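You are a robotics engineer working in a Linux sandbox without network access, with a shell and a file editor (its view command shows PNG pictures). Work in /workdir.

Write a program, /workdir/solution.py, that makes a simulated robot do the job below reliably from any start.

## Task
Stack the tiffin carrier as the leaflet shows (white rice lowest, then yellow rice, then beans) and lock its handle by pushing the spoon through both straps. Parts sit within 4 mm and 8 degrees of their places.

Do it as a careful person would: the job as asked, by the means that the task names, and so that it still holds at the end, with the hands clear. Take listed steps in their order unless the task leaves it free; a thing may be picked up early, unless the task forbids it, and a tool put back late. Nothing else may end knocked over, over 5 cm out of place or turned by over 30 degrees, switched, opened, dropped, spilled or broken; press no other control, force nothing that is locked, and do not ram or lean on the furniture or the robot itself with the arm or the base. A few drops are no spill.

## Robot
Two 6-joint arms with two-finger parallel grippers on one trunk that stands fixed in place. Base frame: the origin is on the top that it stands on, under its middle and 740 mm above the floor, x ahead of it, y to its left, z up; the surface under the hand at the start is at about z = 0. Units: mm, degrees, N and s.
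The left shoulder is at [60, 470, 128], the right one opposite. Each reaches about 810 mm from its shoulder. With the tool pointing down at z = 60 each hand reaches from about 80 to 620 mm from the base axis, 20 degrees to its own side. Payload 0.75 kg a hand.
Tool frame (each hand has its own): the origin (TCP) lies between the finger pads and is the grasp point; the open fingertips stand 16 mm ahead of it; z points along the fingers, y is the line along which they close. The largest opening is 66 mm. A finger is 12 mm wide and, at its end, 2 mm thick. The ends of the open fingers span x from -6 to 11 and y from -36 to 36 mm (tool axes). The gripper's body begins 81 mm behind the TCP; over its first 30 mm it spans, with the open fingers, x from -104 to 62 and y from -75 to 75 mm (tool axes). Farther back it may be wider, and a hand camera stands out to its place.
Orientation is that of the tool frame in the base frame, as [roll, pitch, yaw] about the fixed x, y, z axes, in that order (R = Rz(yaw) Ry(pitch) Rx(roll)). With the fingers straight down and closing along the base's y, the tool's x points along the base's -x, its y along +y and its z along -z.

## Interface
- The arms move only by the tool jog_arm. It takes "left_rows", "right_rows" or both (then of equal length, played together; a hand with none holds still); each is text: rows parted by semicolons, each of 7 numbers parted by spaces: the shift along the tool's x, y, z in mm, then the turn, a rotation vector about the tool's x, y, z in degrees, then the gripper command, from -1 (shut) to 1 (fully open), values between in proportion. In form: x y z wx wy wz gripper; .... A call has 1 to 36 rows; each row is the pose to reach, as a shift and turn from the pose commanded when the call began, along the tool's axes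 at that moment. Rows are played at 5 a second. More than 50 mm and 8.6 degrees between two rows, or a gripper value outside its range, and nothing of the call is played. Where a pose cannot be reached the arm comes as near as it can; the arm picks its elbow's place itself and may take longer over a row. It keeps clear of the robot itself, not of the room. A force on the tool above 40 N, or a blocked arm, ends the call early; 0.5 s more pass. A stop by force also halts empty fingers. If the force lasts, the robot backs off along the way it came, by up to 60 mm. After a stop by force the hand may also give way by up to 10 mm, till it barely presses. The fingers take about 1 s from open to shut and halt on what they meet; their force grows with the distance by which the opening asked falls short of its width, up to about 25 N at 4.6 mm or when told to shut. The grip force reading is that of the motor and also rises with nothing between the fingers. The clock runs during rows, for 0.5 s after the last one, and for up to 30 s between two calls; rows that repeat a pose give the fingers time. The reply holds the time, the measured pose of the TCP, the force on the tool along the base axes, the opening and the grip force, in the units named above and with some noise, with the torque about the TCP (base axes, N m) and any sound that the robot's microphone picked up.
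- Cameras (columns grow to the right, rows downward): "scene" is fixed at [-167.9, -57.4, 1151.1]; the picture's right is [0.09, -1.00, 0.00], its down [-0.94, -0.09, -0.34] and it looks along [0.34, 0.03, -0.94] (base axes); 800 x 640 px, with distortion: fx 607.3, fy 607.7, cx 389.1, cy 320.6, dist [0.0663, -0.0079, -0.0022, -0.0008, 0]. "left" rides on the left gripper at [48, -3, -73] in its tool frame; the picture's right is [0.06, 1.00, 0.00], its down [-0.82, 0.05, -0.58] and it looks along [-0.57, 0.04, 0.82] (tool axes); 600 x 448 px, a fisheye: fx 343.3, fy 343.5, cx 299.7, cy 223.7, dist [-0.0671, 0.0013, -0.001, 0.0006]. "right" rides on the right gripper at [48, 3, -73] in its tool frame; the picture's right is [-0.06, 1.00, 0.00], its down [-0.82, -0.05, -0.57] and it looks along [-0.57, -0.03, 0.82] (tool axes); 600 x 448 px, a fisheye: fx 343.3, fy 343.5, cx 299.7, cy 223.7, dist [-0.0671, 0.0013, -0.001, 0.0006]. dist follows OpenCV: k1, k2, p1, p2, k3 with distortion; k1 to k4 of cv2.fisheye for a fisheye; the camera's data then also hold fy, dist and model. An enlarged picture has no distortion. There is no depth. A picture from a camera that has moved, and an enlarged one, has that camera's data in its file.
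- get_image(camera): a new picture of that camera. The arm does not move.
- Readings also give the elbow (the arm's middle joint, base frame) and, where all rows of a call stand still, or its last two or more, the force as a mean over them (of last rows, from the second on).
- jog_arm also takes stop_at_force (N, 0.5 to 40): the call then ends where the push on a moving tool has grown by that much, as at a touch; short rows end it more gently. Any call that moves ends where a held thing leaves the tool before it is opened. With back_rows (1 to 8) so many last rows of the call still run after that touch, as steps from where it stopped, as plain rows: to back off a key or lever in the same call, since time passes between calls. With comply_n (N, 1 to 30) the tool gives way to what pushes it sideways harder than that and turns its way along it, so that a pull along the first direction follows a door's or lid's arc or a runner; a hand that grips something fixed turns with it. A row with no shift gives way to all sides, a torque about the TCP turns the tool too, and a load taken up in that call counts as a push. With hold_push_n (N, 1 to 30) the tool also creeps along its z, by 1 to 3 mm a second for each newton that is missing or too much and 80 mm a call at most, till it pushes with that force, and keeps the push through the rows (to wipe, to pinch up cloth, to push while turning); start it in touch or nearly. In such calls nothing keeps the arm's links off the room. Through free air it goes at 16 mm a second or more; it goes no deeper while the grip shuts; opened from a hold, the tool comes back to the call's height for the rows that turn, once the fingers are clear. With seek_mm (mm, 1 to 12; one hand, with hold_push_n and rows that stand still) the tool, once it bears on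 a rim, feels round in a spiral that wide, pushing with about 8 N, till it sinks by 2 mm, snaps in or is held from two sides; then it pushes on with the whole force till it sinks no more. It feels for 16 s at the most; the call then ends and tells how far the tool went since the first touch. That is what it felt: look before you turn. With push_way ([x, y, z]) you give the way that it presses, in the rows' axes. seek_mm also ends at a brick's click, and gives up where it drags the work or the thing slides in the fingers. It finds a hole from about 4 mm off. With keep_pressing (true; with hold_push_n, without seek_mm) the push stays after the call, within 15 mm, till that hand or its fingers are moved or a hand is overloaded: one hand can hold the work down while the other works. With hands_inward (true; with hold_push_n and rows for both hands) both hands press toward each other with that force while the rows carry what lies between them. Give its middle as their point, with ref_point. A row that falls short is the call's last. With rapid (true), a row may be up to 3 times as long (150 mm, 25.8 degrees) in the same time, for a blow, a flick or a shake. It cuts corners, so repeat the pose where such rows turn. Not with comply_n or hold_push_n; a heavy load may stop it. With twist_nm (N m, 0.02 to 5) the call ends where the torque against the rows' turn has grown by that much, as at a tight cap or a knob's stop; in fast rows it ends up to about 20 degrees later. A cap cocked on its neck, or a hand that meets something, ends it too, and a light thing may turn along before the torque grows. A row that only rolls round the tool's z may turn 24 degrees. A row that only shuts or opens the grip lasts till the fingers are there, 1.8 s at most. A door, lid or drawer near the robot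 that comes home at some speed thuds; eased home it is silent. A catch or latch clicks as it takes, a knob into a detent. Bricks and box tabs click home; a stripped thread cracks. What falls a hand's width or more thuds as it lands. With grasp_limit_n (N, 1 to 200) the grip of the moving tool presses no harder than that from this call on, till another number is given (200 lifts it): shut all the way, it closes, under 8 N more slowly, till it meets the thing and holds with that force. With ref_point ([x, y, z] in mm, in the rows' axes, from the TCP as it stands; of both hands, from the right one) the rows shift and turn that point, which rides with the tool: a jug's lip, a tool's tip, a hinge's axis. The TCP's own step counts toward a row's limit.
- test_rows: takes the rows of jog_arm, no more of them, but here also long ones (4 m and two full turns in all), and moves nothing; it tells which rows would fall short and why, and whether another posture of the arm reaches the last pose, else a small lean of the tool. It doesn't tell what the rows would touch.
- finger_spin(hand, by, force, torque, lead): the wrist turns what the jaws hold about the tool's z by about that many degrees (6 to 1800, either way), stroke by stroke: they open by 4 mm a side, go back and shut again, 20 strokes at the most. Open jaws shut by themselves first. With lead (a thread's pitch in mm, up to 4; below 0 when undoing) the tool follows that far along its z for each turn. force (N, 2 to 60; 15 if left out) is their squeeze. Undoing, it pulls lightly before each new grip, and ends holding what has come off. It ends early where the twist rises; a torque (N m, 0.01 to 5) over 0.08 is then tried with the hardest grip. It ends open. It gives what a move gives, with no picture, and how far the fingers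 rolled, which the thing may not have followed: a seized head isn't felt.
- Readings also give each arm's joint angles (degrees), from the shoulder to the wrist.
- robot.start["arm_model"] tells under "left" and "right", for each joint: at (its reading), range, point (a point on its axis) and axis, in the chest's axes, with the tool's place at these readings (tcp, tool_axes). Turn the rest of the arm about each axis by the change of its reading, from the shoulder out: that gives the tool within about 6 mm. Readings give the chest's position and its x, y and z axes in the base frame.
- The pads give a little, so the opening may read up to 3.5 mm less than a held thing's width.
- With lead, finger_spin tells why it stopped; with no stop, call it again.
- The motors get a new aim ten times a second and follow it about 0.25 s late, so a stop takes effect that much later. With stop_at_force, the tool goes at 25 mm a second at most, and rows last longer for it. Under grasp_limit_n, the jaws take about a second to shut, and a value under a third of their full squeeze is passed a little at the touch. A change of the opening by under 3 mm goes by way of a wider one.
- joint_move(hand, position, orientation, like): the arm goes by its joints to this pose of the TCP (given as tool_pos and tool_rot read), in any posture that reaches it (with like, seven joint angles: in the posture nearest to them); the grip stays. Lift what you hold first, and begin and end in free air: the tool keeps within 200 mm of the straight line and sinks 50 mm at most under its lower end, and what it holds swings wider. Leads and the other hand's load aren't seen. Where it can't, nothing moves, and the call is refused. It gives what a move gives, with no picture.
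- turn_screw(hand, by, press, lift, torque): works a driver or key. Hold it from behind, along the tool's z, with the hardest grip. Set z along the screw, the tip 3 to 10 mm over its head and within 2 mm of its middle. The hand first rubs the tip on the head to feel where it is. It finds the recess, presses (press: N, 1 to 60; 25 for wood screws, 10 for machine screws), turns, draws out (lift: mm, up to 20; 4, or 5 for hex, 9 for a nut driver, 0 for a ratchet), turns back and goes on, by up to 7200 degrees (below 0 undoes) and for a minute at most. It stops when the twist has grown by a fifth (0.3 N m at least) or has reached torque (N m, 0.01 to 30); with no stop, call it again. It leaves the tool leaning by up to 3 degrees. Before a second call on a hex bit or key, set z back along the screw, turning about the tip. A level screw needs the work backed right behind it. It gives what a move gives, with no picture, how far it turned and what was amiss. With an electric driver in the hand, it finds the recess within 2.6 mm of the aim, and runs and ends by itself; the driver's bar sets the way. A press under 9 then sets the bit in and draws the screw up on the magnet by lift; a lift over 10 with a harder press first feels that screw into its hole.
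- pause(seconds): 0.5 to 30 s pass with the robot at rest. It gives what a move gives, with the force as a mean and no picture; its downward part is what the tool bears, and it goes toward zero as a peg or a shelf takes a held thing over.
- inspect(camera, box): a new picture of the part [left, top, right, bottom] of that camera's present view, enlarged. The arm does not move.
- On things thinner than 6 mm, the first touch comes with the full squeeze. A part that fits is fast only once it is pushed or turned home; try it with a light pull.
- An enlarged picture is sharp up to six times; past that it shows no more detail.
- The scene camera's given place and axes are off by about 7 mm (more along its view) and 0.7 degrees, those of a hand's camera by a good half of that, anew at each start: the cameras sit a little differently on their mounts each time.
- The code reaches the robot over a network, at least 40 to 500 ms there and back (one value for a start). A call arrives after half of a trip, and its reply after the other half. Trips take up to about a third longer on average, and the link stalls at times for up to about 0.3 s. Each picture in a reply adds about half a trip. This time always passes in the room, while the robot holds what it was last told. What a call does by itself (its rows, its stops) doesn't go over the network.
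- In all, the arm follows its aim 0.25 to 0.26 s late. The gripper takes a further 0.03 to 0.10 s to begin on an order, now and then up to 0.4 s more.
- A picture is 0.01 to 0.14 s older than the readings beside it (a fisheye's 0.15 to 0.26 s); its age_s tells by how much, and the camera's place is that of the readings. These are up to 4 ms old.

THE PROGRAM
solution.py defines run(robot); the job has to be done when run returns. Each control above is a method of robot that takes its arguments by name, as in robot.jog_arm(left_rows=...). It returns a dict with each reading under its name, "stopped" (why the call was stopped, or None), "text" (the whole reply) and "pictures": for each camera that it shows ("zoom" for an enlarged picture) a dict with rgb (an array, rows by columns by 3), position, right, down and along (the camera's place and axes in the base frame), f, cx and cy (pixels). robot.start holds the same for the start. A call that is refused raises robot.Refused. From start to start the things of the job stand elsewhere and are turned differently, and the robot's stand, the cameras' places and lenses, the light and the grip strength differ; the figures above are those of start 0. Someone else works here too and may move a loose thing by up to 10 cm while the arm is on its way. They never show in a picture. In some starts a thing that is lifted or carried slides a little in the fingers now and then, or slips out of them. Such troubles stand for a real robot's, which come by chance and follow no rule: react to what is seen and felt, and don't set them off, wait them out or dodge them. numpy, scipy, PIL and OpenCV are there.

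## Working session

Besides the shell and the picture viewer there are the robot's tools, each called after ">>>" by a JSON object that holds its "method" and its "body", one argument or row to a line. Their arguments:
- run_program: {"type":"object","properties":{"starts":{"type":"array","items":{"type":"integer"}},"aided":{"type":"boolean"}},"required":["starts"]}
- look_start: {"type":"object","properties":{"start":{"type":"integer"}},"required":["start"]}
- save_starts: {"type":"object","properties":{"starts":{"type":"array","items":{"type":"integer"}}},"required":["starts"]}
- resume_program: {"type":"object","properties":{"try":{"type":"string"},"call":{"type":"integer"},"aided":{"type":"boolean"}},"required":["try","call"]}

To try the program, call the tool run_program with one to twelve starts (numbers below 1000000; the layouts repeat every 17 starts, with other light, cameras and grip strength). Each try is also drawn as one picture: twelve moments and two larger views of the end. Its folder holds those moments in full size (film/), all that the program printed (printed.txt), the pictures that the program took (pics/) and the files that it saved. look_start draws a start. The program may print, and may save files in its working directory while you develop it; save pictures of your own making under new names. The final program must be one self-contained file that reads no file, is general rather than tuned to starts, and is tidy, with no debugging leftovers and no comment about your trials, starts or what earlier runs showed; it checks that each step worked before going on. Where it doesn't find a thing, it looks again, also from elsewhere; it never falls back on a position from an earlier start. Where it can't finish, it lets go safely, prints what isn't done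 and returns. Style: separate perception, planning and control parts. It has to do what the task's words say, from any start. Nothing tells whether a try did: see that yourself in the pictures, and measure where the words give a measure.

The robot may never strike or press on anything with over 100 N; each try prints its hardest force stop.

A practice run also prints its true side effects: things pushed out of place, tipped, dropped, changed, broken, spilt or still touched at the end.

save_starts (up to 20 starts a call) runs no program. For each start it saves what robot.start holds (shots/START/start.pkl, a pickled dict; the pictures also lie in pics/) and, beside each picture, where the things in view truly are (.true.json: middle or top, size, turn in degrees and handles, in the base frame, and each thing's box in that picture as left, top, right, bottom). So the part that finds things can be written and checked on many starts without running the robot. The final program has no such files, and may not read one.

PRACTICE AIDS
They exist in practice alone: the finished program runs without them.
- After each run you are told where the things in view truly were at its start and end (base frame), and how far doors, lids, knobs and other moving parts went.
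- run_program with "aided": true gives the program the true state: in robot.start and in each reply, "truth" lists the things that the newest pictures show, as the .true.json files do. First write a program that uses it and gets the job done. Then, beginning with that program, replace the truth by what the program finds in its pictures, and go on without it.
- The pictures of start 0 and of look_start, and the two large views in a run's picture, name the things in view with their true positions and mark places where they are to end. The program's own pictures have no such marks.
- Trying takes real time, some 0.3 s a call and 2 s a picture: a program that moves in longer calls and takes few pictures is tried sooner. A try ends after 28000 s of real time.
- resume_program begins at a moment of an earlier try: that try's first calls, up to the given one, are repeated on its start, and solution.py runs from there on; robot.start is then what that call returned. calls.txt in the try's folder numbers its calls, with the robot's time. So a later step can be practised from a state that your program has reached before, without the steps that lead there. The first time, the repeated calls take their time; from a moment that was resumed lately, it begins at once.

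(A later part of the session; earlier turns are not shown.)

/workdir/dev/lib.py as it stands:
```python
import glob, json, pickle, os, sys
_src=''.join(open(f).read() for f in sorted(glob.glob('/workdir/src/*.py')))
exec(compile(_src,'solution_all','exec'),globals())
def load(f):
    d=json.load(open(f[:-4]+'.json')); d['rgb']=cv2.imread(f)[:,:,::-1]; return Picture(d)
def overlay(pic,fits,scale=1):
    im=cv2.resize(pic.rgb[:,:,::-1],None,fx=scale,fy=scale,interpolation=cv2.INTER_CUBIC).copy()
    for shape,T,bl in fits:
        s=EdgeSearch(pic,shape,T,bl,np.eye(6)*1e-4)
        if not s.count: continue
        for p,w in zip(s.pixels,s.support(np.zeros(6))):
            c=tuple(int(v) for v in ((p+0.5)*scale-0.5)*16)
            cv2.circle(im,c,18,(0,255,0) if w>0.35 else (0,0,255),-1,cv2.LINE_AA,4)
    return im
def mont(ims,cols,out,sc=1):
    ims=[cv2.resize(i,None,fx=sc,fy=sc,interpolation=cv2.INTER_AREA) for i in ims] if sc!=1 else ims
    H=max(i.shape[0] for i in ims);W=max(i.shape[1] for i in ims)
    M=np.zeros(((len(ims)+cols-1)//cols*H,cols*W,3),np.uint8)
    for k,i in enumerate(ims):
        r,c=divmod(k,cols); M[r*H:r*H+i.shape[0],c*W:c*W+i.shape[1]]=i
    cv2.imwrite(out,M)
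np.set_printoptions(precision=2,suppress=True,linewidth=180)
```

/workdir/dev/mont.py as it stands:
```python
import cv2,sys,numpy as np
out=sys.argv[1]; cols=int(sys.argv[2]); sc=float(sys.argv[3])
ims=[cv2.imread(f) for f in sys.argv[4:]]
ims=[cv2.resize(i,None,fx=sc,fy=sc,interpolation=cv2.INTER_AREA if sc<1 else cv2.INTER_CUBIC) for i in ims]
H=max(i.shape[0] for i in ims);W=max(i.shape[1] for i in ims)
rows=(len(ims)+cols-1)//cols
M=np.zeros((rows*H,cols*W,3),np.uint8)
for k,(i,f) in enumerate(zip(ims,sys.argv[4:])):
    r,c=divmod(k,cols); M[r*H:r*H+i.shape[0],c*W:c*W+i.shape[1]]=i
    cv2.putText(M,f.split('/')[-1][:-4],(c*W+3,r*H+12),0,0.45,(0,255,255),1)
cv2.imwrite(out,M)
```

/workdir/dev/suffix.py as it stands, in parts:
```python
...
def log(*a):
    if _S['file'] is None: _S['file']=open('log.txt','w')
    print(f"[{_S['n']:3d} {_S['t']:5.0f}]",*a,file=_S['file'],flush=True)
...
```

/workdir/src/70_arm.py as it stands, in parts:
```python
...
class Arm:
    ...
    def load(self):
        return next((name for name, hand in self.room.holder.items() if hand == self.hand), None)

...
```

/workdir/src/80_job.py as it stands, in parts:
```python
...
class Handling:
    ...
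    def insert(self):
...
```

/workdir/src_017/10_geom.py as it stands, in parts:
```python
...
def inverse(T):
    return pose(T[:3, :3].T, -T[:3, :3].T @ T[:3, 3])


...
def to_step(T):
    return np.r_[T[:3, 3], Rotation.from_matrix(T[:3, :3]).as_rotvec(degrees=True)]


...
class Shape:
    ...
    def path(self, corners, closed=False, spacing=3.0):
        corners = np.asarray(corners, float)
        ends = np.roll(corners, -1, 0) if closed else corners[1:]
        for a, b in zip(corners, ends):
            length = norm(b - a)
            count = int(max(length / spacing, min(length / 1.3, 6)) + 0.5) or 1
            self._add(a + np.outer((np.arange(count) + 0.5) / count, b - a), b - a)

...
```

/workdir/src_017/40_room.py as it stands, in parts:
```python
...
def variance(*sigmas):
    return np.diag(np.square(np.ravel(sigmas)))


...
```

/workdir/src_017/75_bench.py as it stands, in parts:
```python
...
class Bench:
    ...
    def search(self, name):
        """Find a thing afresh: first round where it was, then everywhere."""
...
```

```bash
cd /workdir && sed -n '1,70p' runs/018_start48/log.txt | grep -v "move\|park" | cut -c1-210; python3 - <<'EOF'
import pickle
fits,moves=pickle.load(open('/workdir/runs/018_start48/log.pkl','rb'))
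seen={}
for f in fits:
    if f['n']>85: break
    for k,o in f['truth'].items():
        v=(tuple(o['centre']),o['yaw'])
        if seen.get(k)!=v: print(f['n'],k,v); seen[k]=v
EOF
```

```text
[  3     2]    fit l left        q0.93 n 89 d[ 7.  -2.2  1.1  0.1  0.2  0.2] sd[4.1 4.1 4.  0.5 0.5 0.5]
[  4     2]    fit r right       q0.92 n 98 d[-0.8 -0.8  2.5 -0.1  0.  -0.1] sd[4.1 4.1 4.  0.5 0.5 0.5]
[  8    10] == identify frame [255.  90.]  lid: n188 0.38 frame: n237 0.72 0.72 0.65 0.63 white rice: n280 0.31 0.31 0.31 0.29
[  9    10] == identify yellow rice [225. 400.]  yellow rice: n366 0.81 0.81 0.62 0.61
[ 12    21] == identify beans [125. 245.]  beans: n410 0.80 0.80 0.66 0.64
[ 13    21] == identify handle [415. 115.]  handle: n261 0.71
[ 16    28]    fit l handle      q0.68 n416 d[ 3.2 -3.7  0.   0.  -0.  -0.1] sd[7.  6.9 4.4 0.6 0.6 0.7]
[ 19    31] == identify white rice [ 140. -120.]  white rice: n437 0.69 0.69 0.57 0.56
[ 20    31]    fit l frame       q0.24 n660 d[ 0.5  8.8  0.2  0.1 -0.   0.5] sd[7.7 6.2 1.1 0.2 0.3 1.1]
[ 23    37]    fit l beans       q0.74 n284 d[-4.3  0.5 -0.8 -0.1  0.   0. ] sd[7.8 6.7 2.5 0.6 0.7 0.9]
[ 27    45] == identify lid [ 330. -350.]  lid: n159 0.84
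[ 28    45] == identify spoon [ 195. -325.]  spoon: n202 0.85
[ 31    48]    fit r lid         q0.83 n238 d[-8.6  2.   0.   0.6  0.1 -2.4] sd[ 7.6  5.4  3.   0.8  0.7 30.2]
[ 34    51]    fit r spoon       q0.85 n257 d[-3.3 -2.1  0.3 -0.1  0.1 -0.3] sd[5.  6.3 2.1 0.7 0.7 0.9]
[ 37    54]    fit r frame       q0.66 n579 d[-9.9 -8.4  2.9 -0.8 -0.4 10.9] sd[18.7  8.6  6.4  0.8  0.6  2.4]
[ 39    57] == leaflet [0.62]
[ 39    57] == found {'frame': [295.0, 76.8, -0.0, 176.8], 'yellow rice': [223.9, 396.0, 0.0, 25.6], 'beans': [135.0, 233.3, 0.0, 106.8], 'handle': [442.6, 136.3, -0.0, 5.1], 'white rice': [175.2, -120.0, -0.0,
[ 39    57] == offsets {'left': array([ 2.1, -0.4,  0.4, -1.9,  0.6, -4.7]), 'right': array([-0.4,  1.3, -0.8,  0.6,  0.6, -1.9])}
[ 47    70]    fit l handle      q0.69 n388 d[-0.3 -4.3  1.6 -0.4 -0.   0.2] sd[9.1 8.9 7.1 0.9 0.9 1.2]
[ 50    73]    fit l frame       q0.27 n648 d[14.   7.5  3.3  0.5 -0.  -0.3] sd[6.6 6.  3.8 0.6 0.5 1. ]
[ 53    76]    fit l white rice  q0.63 n431 d[-0.6  4.1 -0.3  0.   0.1  0.2] sd[9.4 6.5 6.7 0.8 0.6 1.1]
[ 63    90]    fit r frame       q0.62 n653 d[ 9.5 -3.6  1.4 -0.6 -0.9  0.7] sd[11.4  8.8  9.1  1.1  0.9  1.3]
[ 66    93]    fit r white rice  q0.60 n411 d[-17.4   7.9   1.7   0.7  -0.1  -1.3] sd[8.4 6.3 3.  0.6 0.5 1.1]
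[ 66    93] == leaflet [0.89]
[ 66    93] == found {'frame': [295.3, 74.0, -0.0, 177.0], 'yellow rice': [225.5, 393.4, 0.0, 25.3], 'beans': [131.6, 231.5, 0.1, 105.6], 'handle': [437.2, 128.1, -0.1, 3.9], 'white rice': [159.7, -122.4, -0.0,
[ 66    93] == offsets {'left': array([ 1.3, -0.2,  0.2, -1.8,  0.7, -4.3]), 'right': array([-0.7,  1.1, -0.6,  0.1,  0.7, -2.2])}
3 frame ((270.0, 76.0, 92.0), 2.0)
3 white rice ((152.0, -121.0, 29.0), 12.0)
3 yellow rice ((224.0, 399.0, 25.0), -159.0)
3 beans ((131.0, 236.0, 21.0), 103.0)
3 lid ((315.0, -336.0, 12.0), -93.0)
3 handle ((432.0, 122.0, 29.0), -178.0)
3 spoon ((183.0, -333.0, 23.0), -69.0)
3 leaflet ((563.0, -216.0, 133.0), -92.0)
3 block ((185.0, -340.0, 12.0), -69.0)
77 white rice ((150.0, -116.0, 63.0), 11.0)
80 white rice ((150.0, -117.0, 66.0), 11.0)
84 white rice ((286.0, 72.0, 226.0), -5.0)
```

```bash
cd /workdir && R=runs/018_start48; python3 dev/mont.py /tmp/m.png 3 0.8 $R/ov_008.jpg $R/ov_020.jpg $R/ov_037.jpg; cat > /tmp/maha.py <<'EOF'
import sys,pickle,glob
sys.path.insert(0,'dev')
from lib import *
np.set_printoptions(precision=1,suppress=True,linewidth=200)
allm=[]
for d in sorted(glob.glob('runs/01[678]_*')):
    fits,moves=pickle.load(open(d+'/log.pkl','rb'))
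    for f in fits:
        if f['q']<0.42 or f['count']<40: continue
        s=to_step(inverse(f['guess'])@f['T']); S=f['spread']+variance([0.4]*3+[0.3]*3)
        m=np.sqrt(s@np.linalg.solve(S,s)); allm.append(m)
        if m>4.2 and f['name'] not in f['holder'] : print(d[5:],f['n'],f['hand'][0],f['name'],'q%.2f'%f['q'],f['count'],'m%.1f'%m,s,np.sqrt(np.diag(S)))
print(np.percentile(allm,[50,90,99,99.9]),len(allm))
EOF
python3 /tmp/maha.py | tail -50
```

```text
016_start11 174 r lid q0.66 200 m4.4 [21.7  5.2  2.4  0.5 -2.6 -0.2] [ 5.4  5.2  4.   1.   1.  30. ]
017_start48 37 r frame q0.66 602 m6.4 [-10.1  -8.2   3.7  -0.8  -0.3  10.8] [18.7  8.6  6.6  0.9  0.7  2.4]
018_start48 37 r frame q0.66 579 m6.4 [-9.9 -8.4  2.9 -0.8 -0.4 10.9] [18.8  8.6  6.5  0.9  0.7  2.4]
[0.4 1.  2.3 3.8] 14141
```

View /tmp/m.png

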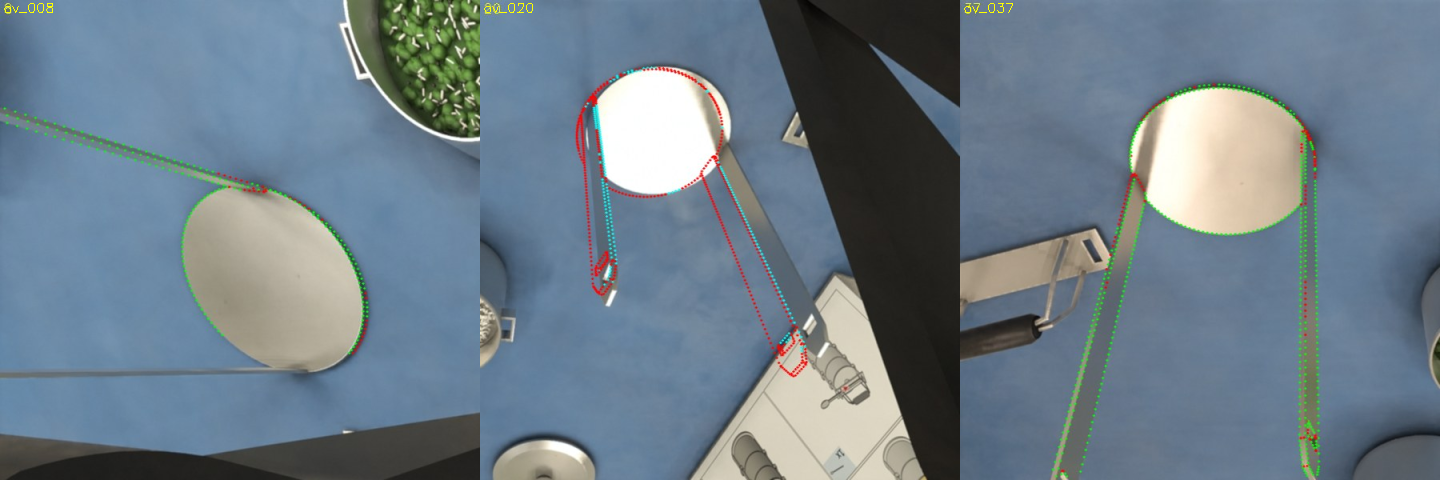

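```bash
cd /workdir && sed -n '1000,1290p' runs/018_start48/log.txt | grep "WATCH\|==" | cut -c1-190;  sed -n '1252,1270p' runs/018_start48/log.txt | cut -c1-190
```

```text
[441   817] == line_up spoon
[441   817] == post_watcher spoon
[450   842]   WATCH spoon est c[176.7   1.6 172.2] rpy[16.7  0.3 -0. ] z175.0 tip[77.3  0.8  3.6] true c[-180.2    2.2  170. ] yaw-1 tilt16 F[275.5  76.3][272.0, 73.0]t0
[450   842] == pierce spoon 57.5
[450   842] == mount_ledge spoon
[451   845] == steer spoon
[452   845]   WATCH spoon est c[173.7  -0.1 171.6] rpy[15.   0.  -0.2] z174.5 tip[74.2 -0.5  2.6] true c[-177.3    3.5  169. ] yaw-1 tilt15 F[275.5  76.3][272.0, 73.0]t0
[454   847]   WATCH spoon est c[162.    1.  172.3] rpy[14.1 -0.1  0. ] z175.2 tip[62.5  0.2  3. ] true c[-166.1    1.6  170. ] yaw-1 tilt14 F[275.5  76.2][272.0, 73.0]t0
[454   847] == steer spoon
[455   847]   WATCH spoon est c[161.8   0.7 172.2] rpy[13.9 -0.1  0.1] z175.1 tip[62.3 -0.1  2.9] true c[-165.1    1.8  170. ] yaw-1 tilt14 F[275.5  76.2][272.0, 73.0]t0
[457   849]   WATCH spoon est c[160.9   2.1 171.9] rpy[14.4  0.1 -0. ] z174.8 tip[61.4  1.5  2.9] true c[-165.     0.8  170. ] yaw-1 tilt15 F[275.4  76.2][272.0, 73.0]t0
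[459   851]   WATCH spoon est c[160.9  -0.  167.4] rpy[13.8 -0.   0.1] z170.3 tip[61.4 -0.9 -1.7] true c[-165.1    1.8  166. ] yaw-1 tilt14 F[275.4  76.2][272.0, 73.0]t0
[461   853]   WATCH spoon est c[159.9  -0.7 166.8] rpy[13.3  0.5  0.6] z169.7 tip[60.4 -2.5 -1.5] true c[-164.1    1.9  165. ] yaw0 tilt14 F[275.5  76.1][272.0, 73.0]t0
[463   855]   WATCH spoon est c[162.3   1.4 169. ] rpy[13.4  0.4 -0.2] z171.9 tip[62.8  1.2  0.6] true c[-166.     0.7  167. ] yaw-1 tilt14 F[275.5  76.1][272.0, 73.0]t0
[465   857]   WATCH spoon est c[148.1  -0.3 168.7] rpy[13.2 -0.2  0. ] z171.6 tip[48.6 -1.  -0.8] true c[-152.9    1.   167. ] yaw-1 tilt14 F[275.4  76.1][272.0, 73.0]t0
[465   857] == advance spoon -47.0
[467   860]   WATCH spoon est c[118.7   0.1 168.5] rpy[10.2  0.3 -0. ] z171.5 tip[19.2 -0.4  0. ] true c[-122.7    0.2  167. ] yaw-1 tilt11 F[275.4  76.1][272.0, 73.0]t0
[469   863]   WATCH spoon est c[ 90.8   0.1 168.9] rpy[ 7.6 -0.1  0. ] z171.9 tip[-8.7 -0.3 -0.3] true c[-95.4  -1.  168. ] yaw-1 tilt9 F[275.4  76. ][272.0, 73.0]t0
[471   866]   WATCH spoon est c[ 63.3   0.8 166.7] rpy[ 4.4 -0.2  0.2] z169.7 tip[-36.2   0.2  -2.6] true c[-67.3  -1.  168. ] yaw-1 tilt6 F[275.5  76. ][272.0, 73.0]t0
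[473   868]   WATCH spoon est c[ 53.7   1.  170.6] rpy[ 4.   0.3 -0.1] z173.6 tip[-45.8   1.    2.1] true c[-58.2  -1.1 170. ] yaw-1 tilt5 F[275.5  76.1][272.0, 73.0]t0
[473   868] == pierce spoon -55.0
[473   868] == steer spoon
[474   868]   WATCH spoon est c[ 53.6   1.4 170.8] rpy[ 4.   0.3 -0.2] z173.8 tip[-45.9   1.5   2.3] true c[-58.2  -1.1 170. ] yaw-1 tilt5 F[275.4  76.2][272.0, 73.0]t0
[476   870]   WATCH spoon est c[ 49.6   1.6 169.1] rpy[ 4.8 -1.  -0.5] z172.1 tip[-49.9   2.2  -1.6] true c[-53.2  -0.6 170. ] yaw-1 tilt6 F[275.5  76.4][272.0, 73.0]t0
[478   872]   WATCH spoon est c[ 46.1   1.  171.1] rpy[4.8 0.  0.3] z174.1 tip[-53.4   0.2   2.1] true c[-50.5   1.7 170. ] yaw0 tilt6 F[275.5  76.4][272.0, 73.0]t0
[480   874]   WATCH spoon est c[ 48.2   1.1 171.4] rpy[ 4.4 -0.2 -0.4] z174.4 tip[-51.3   1.7   1.9] true c[-52.4   1.5 170. ] yaw-1 tilt5 F[275.5  76.4][272.0, 73.0]t0
[482   876]   WATCH spoon est c[ 48.3   1.6 171.4] rpy[ 4.4 -0.3 -0.1] z174.4 tip[-51.2   1.6   1.8] true c[-53.4   1.4 169. ] yaw-1 tilt5 F[275.4  76.5][272.0, 73.0]t0
[484   878]   WATCH spoon est c[ 48.3   2.1 170.9] rpy[ 4.6  0.2 -0. ] z173.9 tip[-51.2   1.9   2.2] true c[-53.4   1.4 167. ] yaw-1 tilt4 F[275.4  76.5][272.0, 73.0]t0
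[486   879]   WATCH spoon est c[ 48.9   0.3 170.7] rpy[4.  0.1 0. ] z173.7 tip[-50.6   0.1   1.9] true c[-54.6   1.4 167. ] yaw0 tilt3 F[275.3  76.7][272.0, 74.0]t0
[486   879] == steer spoon
[487   879]   WATCH spoon est c[ 48.8   0.7 170.8] rpy[4.1 0.1 0.3] z173.8 tip[-50.7  -0.1   1.9] true c[-54.6   1.4 167. ] yaw0 tilt3 F[275.2  76.8][272.0, 74.0]t0
[489   882]   WATCH spoon est c[ 49.5   0.6 171.1] rpy[ 4.1 -0.4  0.3] z174.1 tip[-50.1  -0.1   1.4] true c[-54.6   1.4 167. ] yaw-1 tilt3 F[275.   76.9][271.0, 75.0]t0
[491   884]   WATCH spoon est c[ 48.2   0.8 170.7] rpy[ 4.1 -0.   0.3] z173.7 tip[-51.3   0.    1.7] true c[-53.6   1.5 167. ] yaw-1 tilt2 F[274.9  76.9][271.0, 75.0]t0
[493   885]   WATCH spoon est c[ 47.9   0.5 170.8] rpy[ 3.7 -0.6  1.7] z173.8 tip[-51.6  -2.7   0.8] true c[-53.9   1.6 166. ] yaw1 tilt2 F[274.7  76.1][270.0, 75.0]t0
[495   887]   WATCH spoon est c[ 48.    0.9 171.1] rpy[ 3.6 -0.2  0.5] z174.1 tip[-51.5  -0.2   1.7] true c[-53.8   0.6 166. ] yaw-1 tilt1 F[274.6  76.1][270.0, 76.0]t0
[497   889]   WATCH spoon est c[ 47.9   1.3 171.1] rpy[ 3.7 -0.   0.4] z174.1 tip[-51.6   0.4   2.1] true c[-53.9   1.6 166. ] yaw-1 tilt1 F[274.6  76.1][270.0, 76.0]t0
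[499   890]   WATCH spoon est c[ 47.9   1.2 169.4] rpy[3.8 0.8 0.1] z172.4 tip[-51.5   0.8   1.7] true c[-55.1   1.5 166. ] yaw-1 tilt2 F[274.4  76.3][270.0, 76.0]t0
[499   890] == steer spoon
[500   890]   WATCH spoon est c[ 47.7   1.6 169.3] rpy[3.7 1.1 0.2] z172.3 tip[-51.7   1.    2.2] true c[-55.1   1.5 166. ] yaw-1 tilt2 F[274.3  76.4][270.0, 76.0]t0
[502   893]   WATCH spoon est c[ 50.5   0.5 170.5] rpy[3.7 0.3 0.1] z173.5 tip[-49.    0.1   2. ] true c[-56.3   1.3 166. ] yaw0 tilt1 F[274.1  76.5][269.0, 77.0]t0
[504   894]   WATCH spoon est c[ 49.3   0.6 171.1] rpy[ 4.4 -0.5  0.5] z174.0 tip[-50.2  -0.5   1.2] true c[-56.3   1.3 167. ] yaw0 tilt1 F[273.9  76.6][269.0, 77.0]t0
[506   896]   WATCH spoon est c[ 48.1   1.2 171. ] rpy[4.7 0.2 0.2] z174.0 tip[-51.4   0.7   2.3] true c[-55.1   0.5 166. ] yaw0 tilt2 F[273.9  76.6][269.0, 77.0]t0
[508   898] == TROUBLE the spoon and the frame are not both to be seen
[508   898] == recover spoon
[508   898] == withdraw spoon
[512   908] == set_down spoon
[518   928] == release spoon 75.0
[521   934] == plan spoon right cost 3.6 tilt 8 at [41.5  0.  -4.5] last False [220.  -50.    4.8]
[521   934] == pick spoon
[521   934] == park  left
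[505   896]  move l  2 want[ 0.    0.    0.36  0.34 -0.41  0.53] miss[ 0.08 -0.04 -0.16 -0.29  0.1   0.18] xyz[-0.3 -0.5  1.3] sag[ 0.62 -0.54 -0.65 -0.15  0.32  0.11] F[ 0. -7.  3.] w6.8
[506   896]    fit r handle      q0.68 n380 d[-0.1 -0.2  0.2 -0.  -0.3 -0.2] sd[0.7 0.6 1.2 0.2 0.2 0.2]
[506   896]    fit r frame       q0.62 n148 d[ 0.1 -0.2 -0.2  0.1 -0.  -0.2] sd[0.6 0.8 0.3 0.2 0.2 0.2]
[506   896]    wide r frame       q0.64 n149 d[-0.2 -0.3 -0.1 -0.2 -0.  -0.6]
[506   896]    fit r spoon       q0.47 n130 d[-0.3  0.2  0.5  0.1  0.6  0.1] sd[1.8 3.6 1.3 0.7 0.6 1.2]
[506   896]    wide r spoon       q0.47 n 96 d[ 0.5  0.4 -2.5  0.1 -0.6 -0.1]
[506   896]   WATCH spoon est c[ 48.1   1.2 171. ] rpy[4.7 0.2 0.2] z174.0 tip[-51.4   0.7   2.3] true c[-55.1   0.5 166. ] yaw0 tilt2 F[273.9  76.6][269.0, 77.0]t0
[507   898]  move l  2 want[0.   0.   0.36 0.   0.   0.23] miss[ 0.05 -0.04  0.18 -0.05 -0.65  0.12] xyz[ 0.8 -1.3 -0.7] sag[ 0.54 -0.5  -0.49  0.14  0.22 -0.07] F[ 1. -8.  3.] w6.8
[508   898]    fit r handle      q0.64 n386 d[ 0.  -0.1  0.2 -0.  -0.6 -0.1] sd[0.7 0.6 1.1 0.2 0.2 0.2]
[508   898]    wide r handle      q0.66 n387 d[ 0.2 -0.3  0.3  0.  -0.9 -0.6]
[508   898]    fit r frame       q0.61 n149 d[ 0.4 -0.1 -0.2  0.  -0.2 -0.3] sd[0.6 0.8 0.3 0.2 0.2 0.2]
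[508   898]    wide r frame       q0.64 n150 d[ 0.4 -0.2 -0.1 -0.2 -0.3 -0.6]
[508   898]    fit r spoon       q0.34 n130 d[ 0.1 -0.1 -0.7 -0.1  0.1  0.1] sd[1.9 3.6 1.5 0.7 0.6 1.2]
[508   898]    wide r spoon       q0.40 n 47 d[ 0.1  0.1 -1.7 -0.  -1.2 -0. ]
[508   898] == TROUBLE the spoon and the frame are not both to be seen
[508   898] == recover spoon
[508   898] == withdraw spoon
[509   901]  move l  7 want[-4.17 -3.34  4.45 -0.1  -1.96 -3.82] miss[ 0.43  0.42 -0.23  0.15  0.67  0.06] xyz[ 2.8  1.8 -1.7] sag[ 0.5  -0.47 -0.67  0.2   0.88 -0.18] F[ 3. -8.  0.] w6.8
[510   903]  move l  8 want[-4.99 -3.32  3.94 -0.18 -2.43 -4.33] miss[ 0.06  0.09  0.17  0.18  0.28 -0.14] xyz[ 0.5  1.8 -1.6] sag[ 0.06 -0.9  -0.38  0.04  0.28 -0.24] F[ 2. -6. -0.] w6.8
```

```bash
cd /workdir && R=runs/018_start48; python3 dev/mont.py /tmp/m.png 3 0.85 $R/ov_439.jpg $R/ov_441.jpg $R/ov_450.jpg $R/ov_463.jpg $R/ov_474.jpg $R/ov_506.jpg 2>/dev/null || ls $R | grep "ov_4[345]"; sed -n '983,1012p' $R/log.txt | cut -c1-170
```

```text
ov_434.jpg
ov_436.jpg
ov_438.jpg
ov_441.jpg
ov_444.jpg
ov_445.jpg
ov_449.jpg
ov_450.jpg
ov_452.jpg
ov_454.jpg
ov_455.jpg
ov_457.jpg
ov_459.jpg
[429   763] == pick spoon
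[429   763] == park  right
[430   794]  move r  4 want[ 0.   -3.   -5.54  0.04  8.54 -0.22] miss[ 0.21 -0.1  -0.21 -0.14  0.58  0.37] xyz[-1.2 -0.7  1.9] sag[ 0.05 -0.97 -0.72 -0.14  0.02  0.09] F[
[431   800]  move r 23 want[-75.33 -37.56   8.82   1.6   21.08  13.77] miss[ 0.01 -0.5  -0.83 -0.01  0.31  0.11] xyz[-0.9 -0.   6.2] sag[-0.16 -0.88 -0.52 -0.02 -0.53 -0.
[432   805]  move l 21 want[-63.13  39.74 -40.71  -2.1   -7.71  12.43] miss[-0.08  1.5  -0.66  0.12 -0.01 -0.59] xyz[ 2.2 -5.  -8.5] sag[ 0.03  0.25 -0.74 -0.02 -0.25 -0.
[433   808]  move l 12 want[-14.92  19.2    5.09  -0.2  -25.11   1.47] miss[ 0.21 -0.29  0.81 -0.02 -0.55  0.24] xyz[ 1.7  1.7 -1.5] sag[ 0.16 -1.22 -0.11 -0.1  -0.23  0.
[434   808]    fit l spoon       q0.91 n132 d[ 3.7  7.4  1.2  0.4 -0.4  2.2] sd[5.1 6.3 6.3 1.9 2.2 1.4]
[435   811]  move l  6 want[ 0.14  4.91 -0.4   0.53 -4.96 -2.01] miss[-0.1   0.   -0.33  0.43  0.18 -0.44] xyz[ 0.6 -0.8  1.7] sag[-0.11 -0.89 -1.01 -0.03  0.44 -0.1 ] F[
[436   811]    fit l spoon       q0.91 n120 d[ 0.2  1.  -0.6 -0.   0.1  0.2] sd[2.3 2.1 3.5 1.6 1.2 0.5]
[436   811] == close_on spoon
[437   812]  move l  4 want[ 0.07  3.15 -0.01 -0.43 -2.81  0.3 ] miss[ 0.02  0.22 -0.17 -0.25  0.35 -0.09] xyz[-0.8  0.6 -1.4] sag[-0.02 -0.74 -1.04 -0.4   0.51  0.2 ] F[
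[438   812]    fit l spoon       q0.91 n120 d[ 0.3  0.5 -0.  -0.1  0.1  0.1] sd[1.6 1.6 2.7 1.3 0.9 0.4]
[439   815]  jaws left 0 -> 6.8
[439   815] == withdraw spoon
[440   817]  move l  9 want[ 0.   -2.48 -3.82  0.09  6.3  -0.24] miss[ 0.04  1.09 -0.34 -0.29  0.48  0.3 ] xyz[-0.9  1.4 -9.2] sag[-0.02 -0.74 -1.04 -0.4   0.51  0.2 ] F[
[441   817]    fit l spoon       q0.81 n 62 d[ 0.1 -1.1 -0.3 -0.  -0.2  0. ] sd[1.4 1.1 2.2 1.9 1.7 1.5]
[441   817] == insert spoon
[441   817] == line_up spoon
[441   817] == post_watcher spoon
[442   822]  move r 15 want[ 16.74  13.55  -2.36  23.72 -16.37 -36.76] miss[-0.23  0.49  0.19 -0.32 -0.09  0.04] xyz[ 2.  -1.8 -4.3] sag[-0.15 -0.26  0.03 -0.   -0.83 -0.
[443   825]  move r 15 want[ 22.48  17.51  -3.32  31.85 -21.66 -48.89] miss[ 0.03 -0.04  0.29 -0.11 -0.48  0.13] xyz[ 0.7 -0.1 -1.6] sag[ 0.09 -0.75 -0.17  0.37 -0.72 -0.
[444   825]    fit r frame       q0.60 n166 d[ 0.3  2.7 -3.4  0.4 -0.6 -0.2] sd[7.8 5.1 6.3 0.8 1.  0.9]
[444   825]    wide r frame       q0.60 n166 d[ 0.3  2.6 -3.4  0.4 -0.6 -0.2]
[444   825]    fit r handle      q0.65 n393 d[ 0.2 -0.4  0.4 -0.   0.1 -0.1] sd[0.5 0.8 0.6 0.4 0.4 0.5]
[444   825]    wide r handle      q0.65 n394 d[ 0.2 -0.5  0.4 -0.   0.1 -0.2]
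[445   825]    fit l spoon       q0.81 n 62 d[ 0.1 -0.1 -0.2  0.  -0.1  0. ] sd[1.3 0.3 1.7 1.8 1.1 0.5]
[446   834]  move l 26 want[  0.   -65.13  43.5    0.12  21.61  -0.84] miss[ 0.18 -1.05 -0.22  0.31 -0.22 -0.72] xyz[1.5 2.1 6.3] sag[-0.11 -1.61 -0.49 -0.08  0.07 -0.16]
[447   838]  move l 18 want[ -5.99   8.26   3.72  -0.7  -13.55  43.76] miss[-0.16  0.33  0.33 -0.1  -0.28 -0.48] xyz[-1.1 -0.6 -3.6] sag[-0.02 -0.53 -0.4  -0.3   0.03  0.
[448   842]  move l 18 want[ -0.97   7.62   3.86  -8.75 -14.06  51.98] miss[ 0.24 -0.12 -0.04  0.03  0.1   0.21] xyz[1.6 0.3 0.9] sag[ 0.21 -0.86 -0.76 -0.19  0.25  0.59]
[449   842]    fit r frame       q0.60 n192 d[ 0.1 -0.2 -0.   0.1  0.   0. ] sd[1.7 1.6 1.6 0.3 0.3 0.3]
```

```bash
cd /workdir && R=runs/018_start48; python3 dev/mont.py /tmp/m.png 3 0.85 $R/ov_438.jpg $R/ov_441.jpg $R/ov_450.jpg $R/ov_463.jpg $R/ov_474.jpg $R/ov_506.jpg;  sed -n '1012,1030p' $R/log.txt | cut -c1-170
```

```text
[449   842]    fit r frame       q0.60 n192 d[ 0.1 -0.2 -0.   0.1  0.   0. ] sd[1.7 1.6 1.6 0.3 0.3 0.3]
[449   842]    wide r frame       q0.60 n190 d[ 0.2 -0.7 -0.1  0.  -0.   0.2]
[449   842]    fit r handle      q0.66 n392 d[ 0.1 -0.1  0.1 -0.   0.  -0.1] sd[0.4 0.5 0.4 0.3 0.2 0.3]
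[449   842]    wide r handle      q0.66 n394 d[ 0.1 -0.2  0.1 -0.  -0.  -0.2]
[450   842]    fit r handle      q0.62 n392 d[ 0.1 -0.1  0.   0.   0.  -0.1] sd[0.3 0.4 0.3 0.2 0.2 0.3]
[450   842]    wide r handle      q0.62 n394 d[ 0.1 -0.3  0.1  0.  -0.  -0.2]
[450   842]    fit r frame       q0.58 n183 d[-0.  -0.  -0.1  0.   0.   0.1] sd[0.5 0.9 0.3 0.3 0.2 0.3]
[450   842]    wide r frame       q0.59 n182 d[ 0.1 -0.2 -0.2  0.   0.   0.2]
[450   842]    fit r spoon       q0.61 n146 d[-0.2  1.7  1.7  0.6  0.2 -0.1] sd[4.  4.  4.1 1.9 1.2 1.1]
[450   842]    wide r spoon       q0.62 n146 d[-0.1  1.7  1.7  0.8  0.2 -0.3]
[450   842]   WATCH spoon est c[176.7   1.6 172.2] rpy[16.7  0.3 -0. ] z175.0 tip[77.3  0.8  3.6] true c[-180.2    2.2  170. ] yaw-1 tilt16 F[275.5  76.3][272.0, 73.0]t0
[450   842] == pierce spoon 57.5
[450   842] == mount_ledge spoon
[451   845]  move l  2 want[ 0.79  0.81 -1.33 -0.08  1.96  0.4 ] miss[-0.16 -0.08  0.35  0.01 -0.16  0.08] xyz[-1.1  1.1 -1.5] sag[ 0.01 -0.74 -0.74 -0.2   0.1   0.32] F[
[451   845] == steer spoon
[452   845]    fit r handle      q0.63 n392 d[ 0.1 -0.1  0.   0.  -0.  -0.1] sd[0.7 0.6 1.1 0.2 0.2 0.3]
[452   845]    wide r handle      q0.63 n394 d[ 0.1 -0.2  0.1  0.  -0.  -0.1]
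[452   845]    fit r frame       q0.58 n180 d[ 0.  -0.1 -0.1  0.   0.   0.1] sd[0.6 0.9 0.3 0.3 0.2 0.3]
[452   845]    wide r frame       q0.58 n178 d[ 0.1 -0.3 -0.2  0.   0.   0.3]
```

View /tmp/m.png

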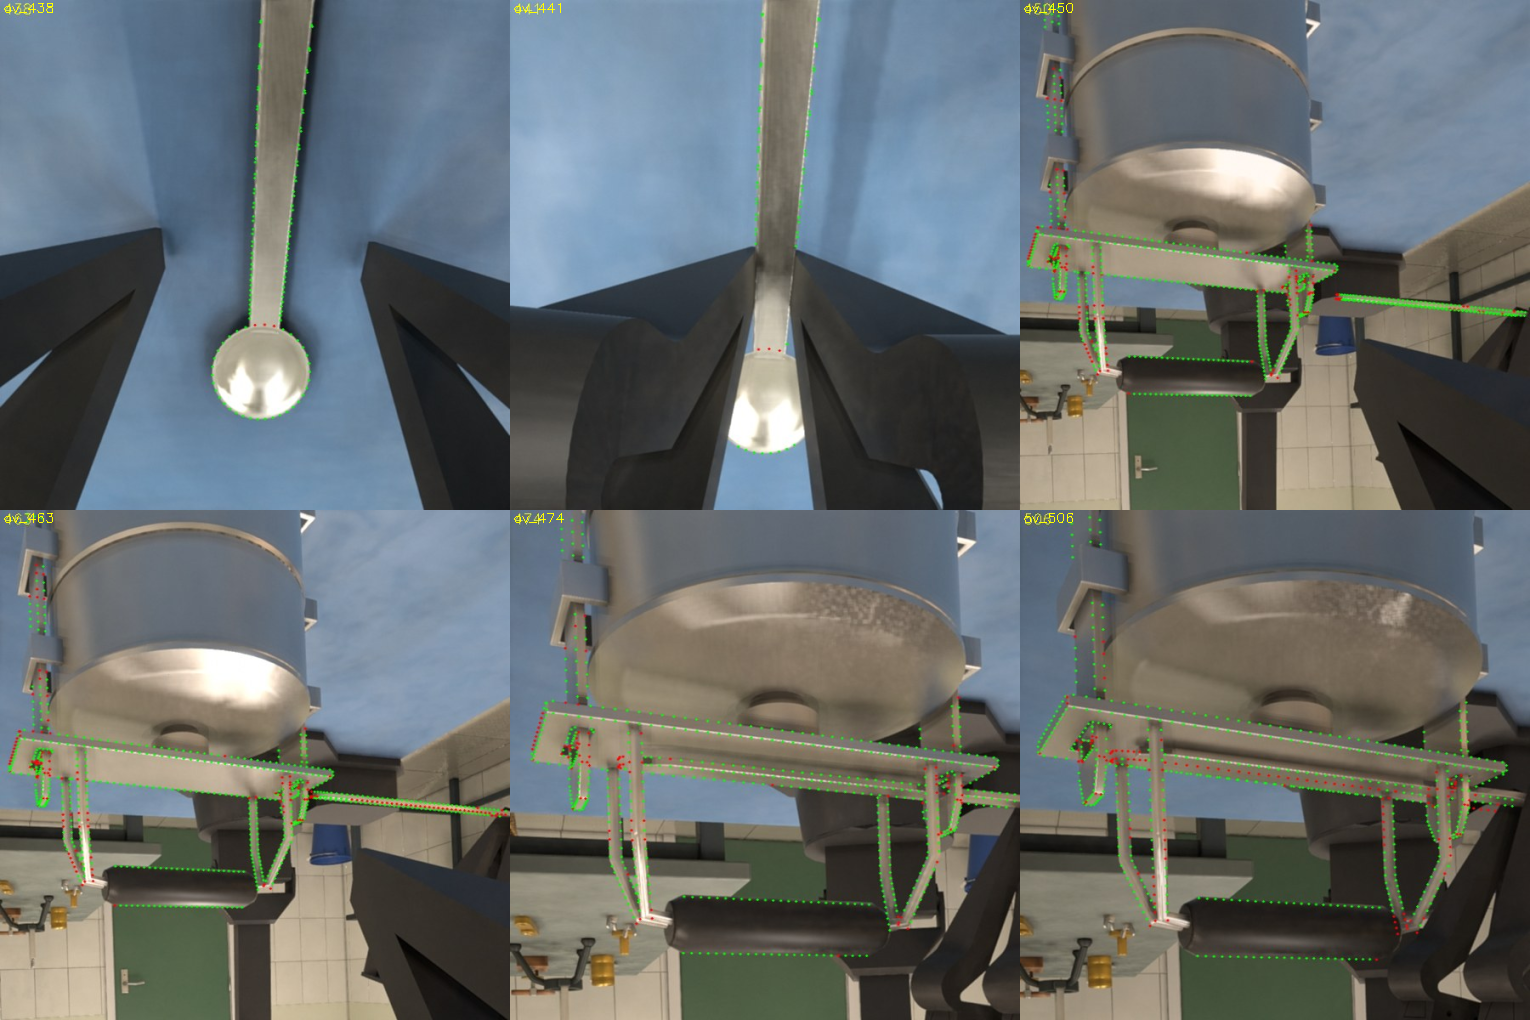

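```bash
cd /workdir && cat > /tmp/sp3.py <<'EOF'
import sys,glob,re
import numpy as np
np.set_printoptions(precision=1,suppress=True,linewidth=200)
for d in sorted(glob.glob(f'runs/{sys.argv[1]}_*')):
    hand=None; rows=[]; own=0; tilt=''
    for l in open(d+'/log.txt'):
        m=re.search(r'== plan spoon (\w)\w+ cost ([\d.]+) tilt (\d+) at \[\s*([\d.]+)',l)
        if m: hand=m[1]; tilt+=f' {m[1]}t{m[3]}x{m[4][:2]}'
        if hand and f'fit {hand} spoon' in l: own=1
        m=re.search(r'WATCH spoon est c\[(.*?)\] rpy\[(.*?)\] z([\d.]+) tip\[(.*?)\] true c\[(.*?)\] yaw(-?\d+)',l)
        if m:
            e,t,tip=(np.array(m[i].split(),float) for i in (1,5,4))
            if e[0]*t[0]<0: t[:2]*=-1
            rows.append((tip[0],*((e-t)*[np.sign(e[0]),1,1]),own)); own=0
    if not rows: continue
    r=np.array(rows); a=r[(r[:,0]>55)&(r[:,0]<66)]; b=r[(r[:,0]<-44)&(r[:,0]>-56)]
    f=lambda a:f"n{len(a):2d} own{int(a[:,4].sum()):2d} err{np.median(a[:,1:4],0)}" if len(a) else ''
    print(d[5:],f(a),'|',f(b),'| total',len(r),tilt)
EOF
python3 /tmp/sp3.py 018
```

```text
018_start16 n 5 own 5 err[-0.5 -0.6  1.5] | n 3 own 3 err[ 0.1 -0.4  0.9] | total 17  rt12x41 rt16x77 rt4x79
018_start31 n 4 own 4 err[0.5 0.2 1.1] | n 3 own 3 err[-0.5  0.1 -0.5] | total 24  rt4x42 lt0x42
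018_start38 n 3 own 3 err[-0.2 -0.8  1.3] | n 4 own 4 err[0.3 0.4 1.2] | total 20  rt4x41
018_start39 n 3 own 3 err[-0.9 -1.2  0.4] | n 3 own 3 err[0.1 0.  0.8] | total 20  rt12x41
018_start42 n 7 own 7 err[0.1 0.1 1.6] | n 9 own 9 err[ 0.4 -0.3  1.1] | total 35  rt20x40 rt20x77
018_start43 n 4 own 4 err[ 0.3 -0.2  1.2] | n 2 own 2 err[ 0.1 -0.1  0.9] | total 18  rt8x41
018_start44 n 6 own 6 err[-0.7 -0.1  1.7] | n 3 own 3 err[-0.5 -0.4  0.7] | total 21  rt12x41
018_start46 n 3 own 3 err[-1.5 -0.8  0.9] | n 3 own 3 err[-1.3  0.2  1.2] | total 19  rt8x41
018_start47 n 9 own 9 err[-0.6 -0.2  1.6] | n 7 own 7 err[-0.2 -0.3  1.3] | total 37  rt4x42 lt20x40 lt20x77
018_start48 n 9 own 3 err[-3.7  1.8  1.8] | n23 own 4 err[-5.1  1.9  3.4] | total 51  rt4x42 lt8x42 rt8x41 lt8x41
018_start51 n 9 own 9 err[-0.4  1.3  0.8] | n 6 own 6 err[0.5 0.4 0.9] | total 35  rt0x42 rt12x77
018_start52 n 5 own 5 err[ 0.7 -0.4  1.1] | n 3 own 3 err[1.  0.1 1. ] | total 20  rt0x42 lt12x41
```

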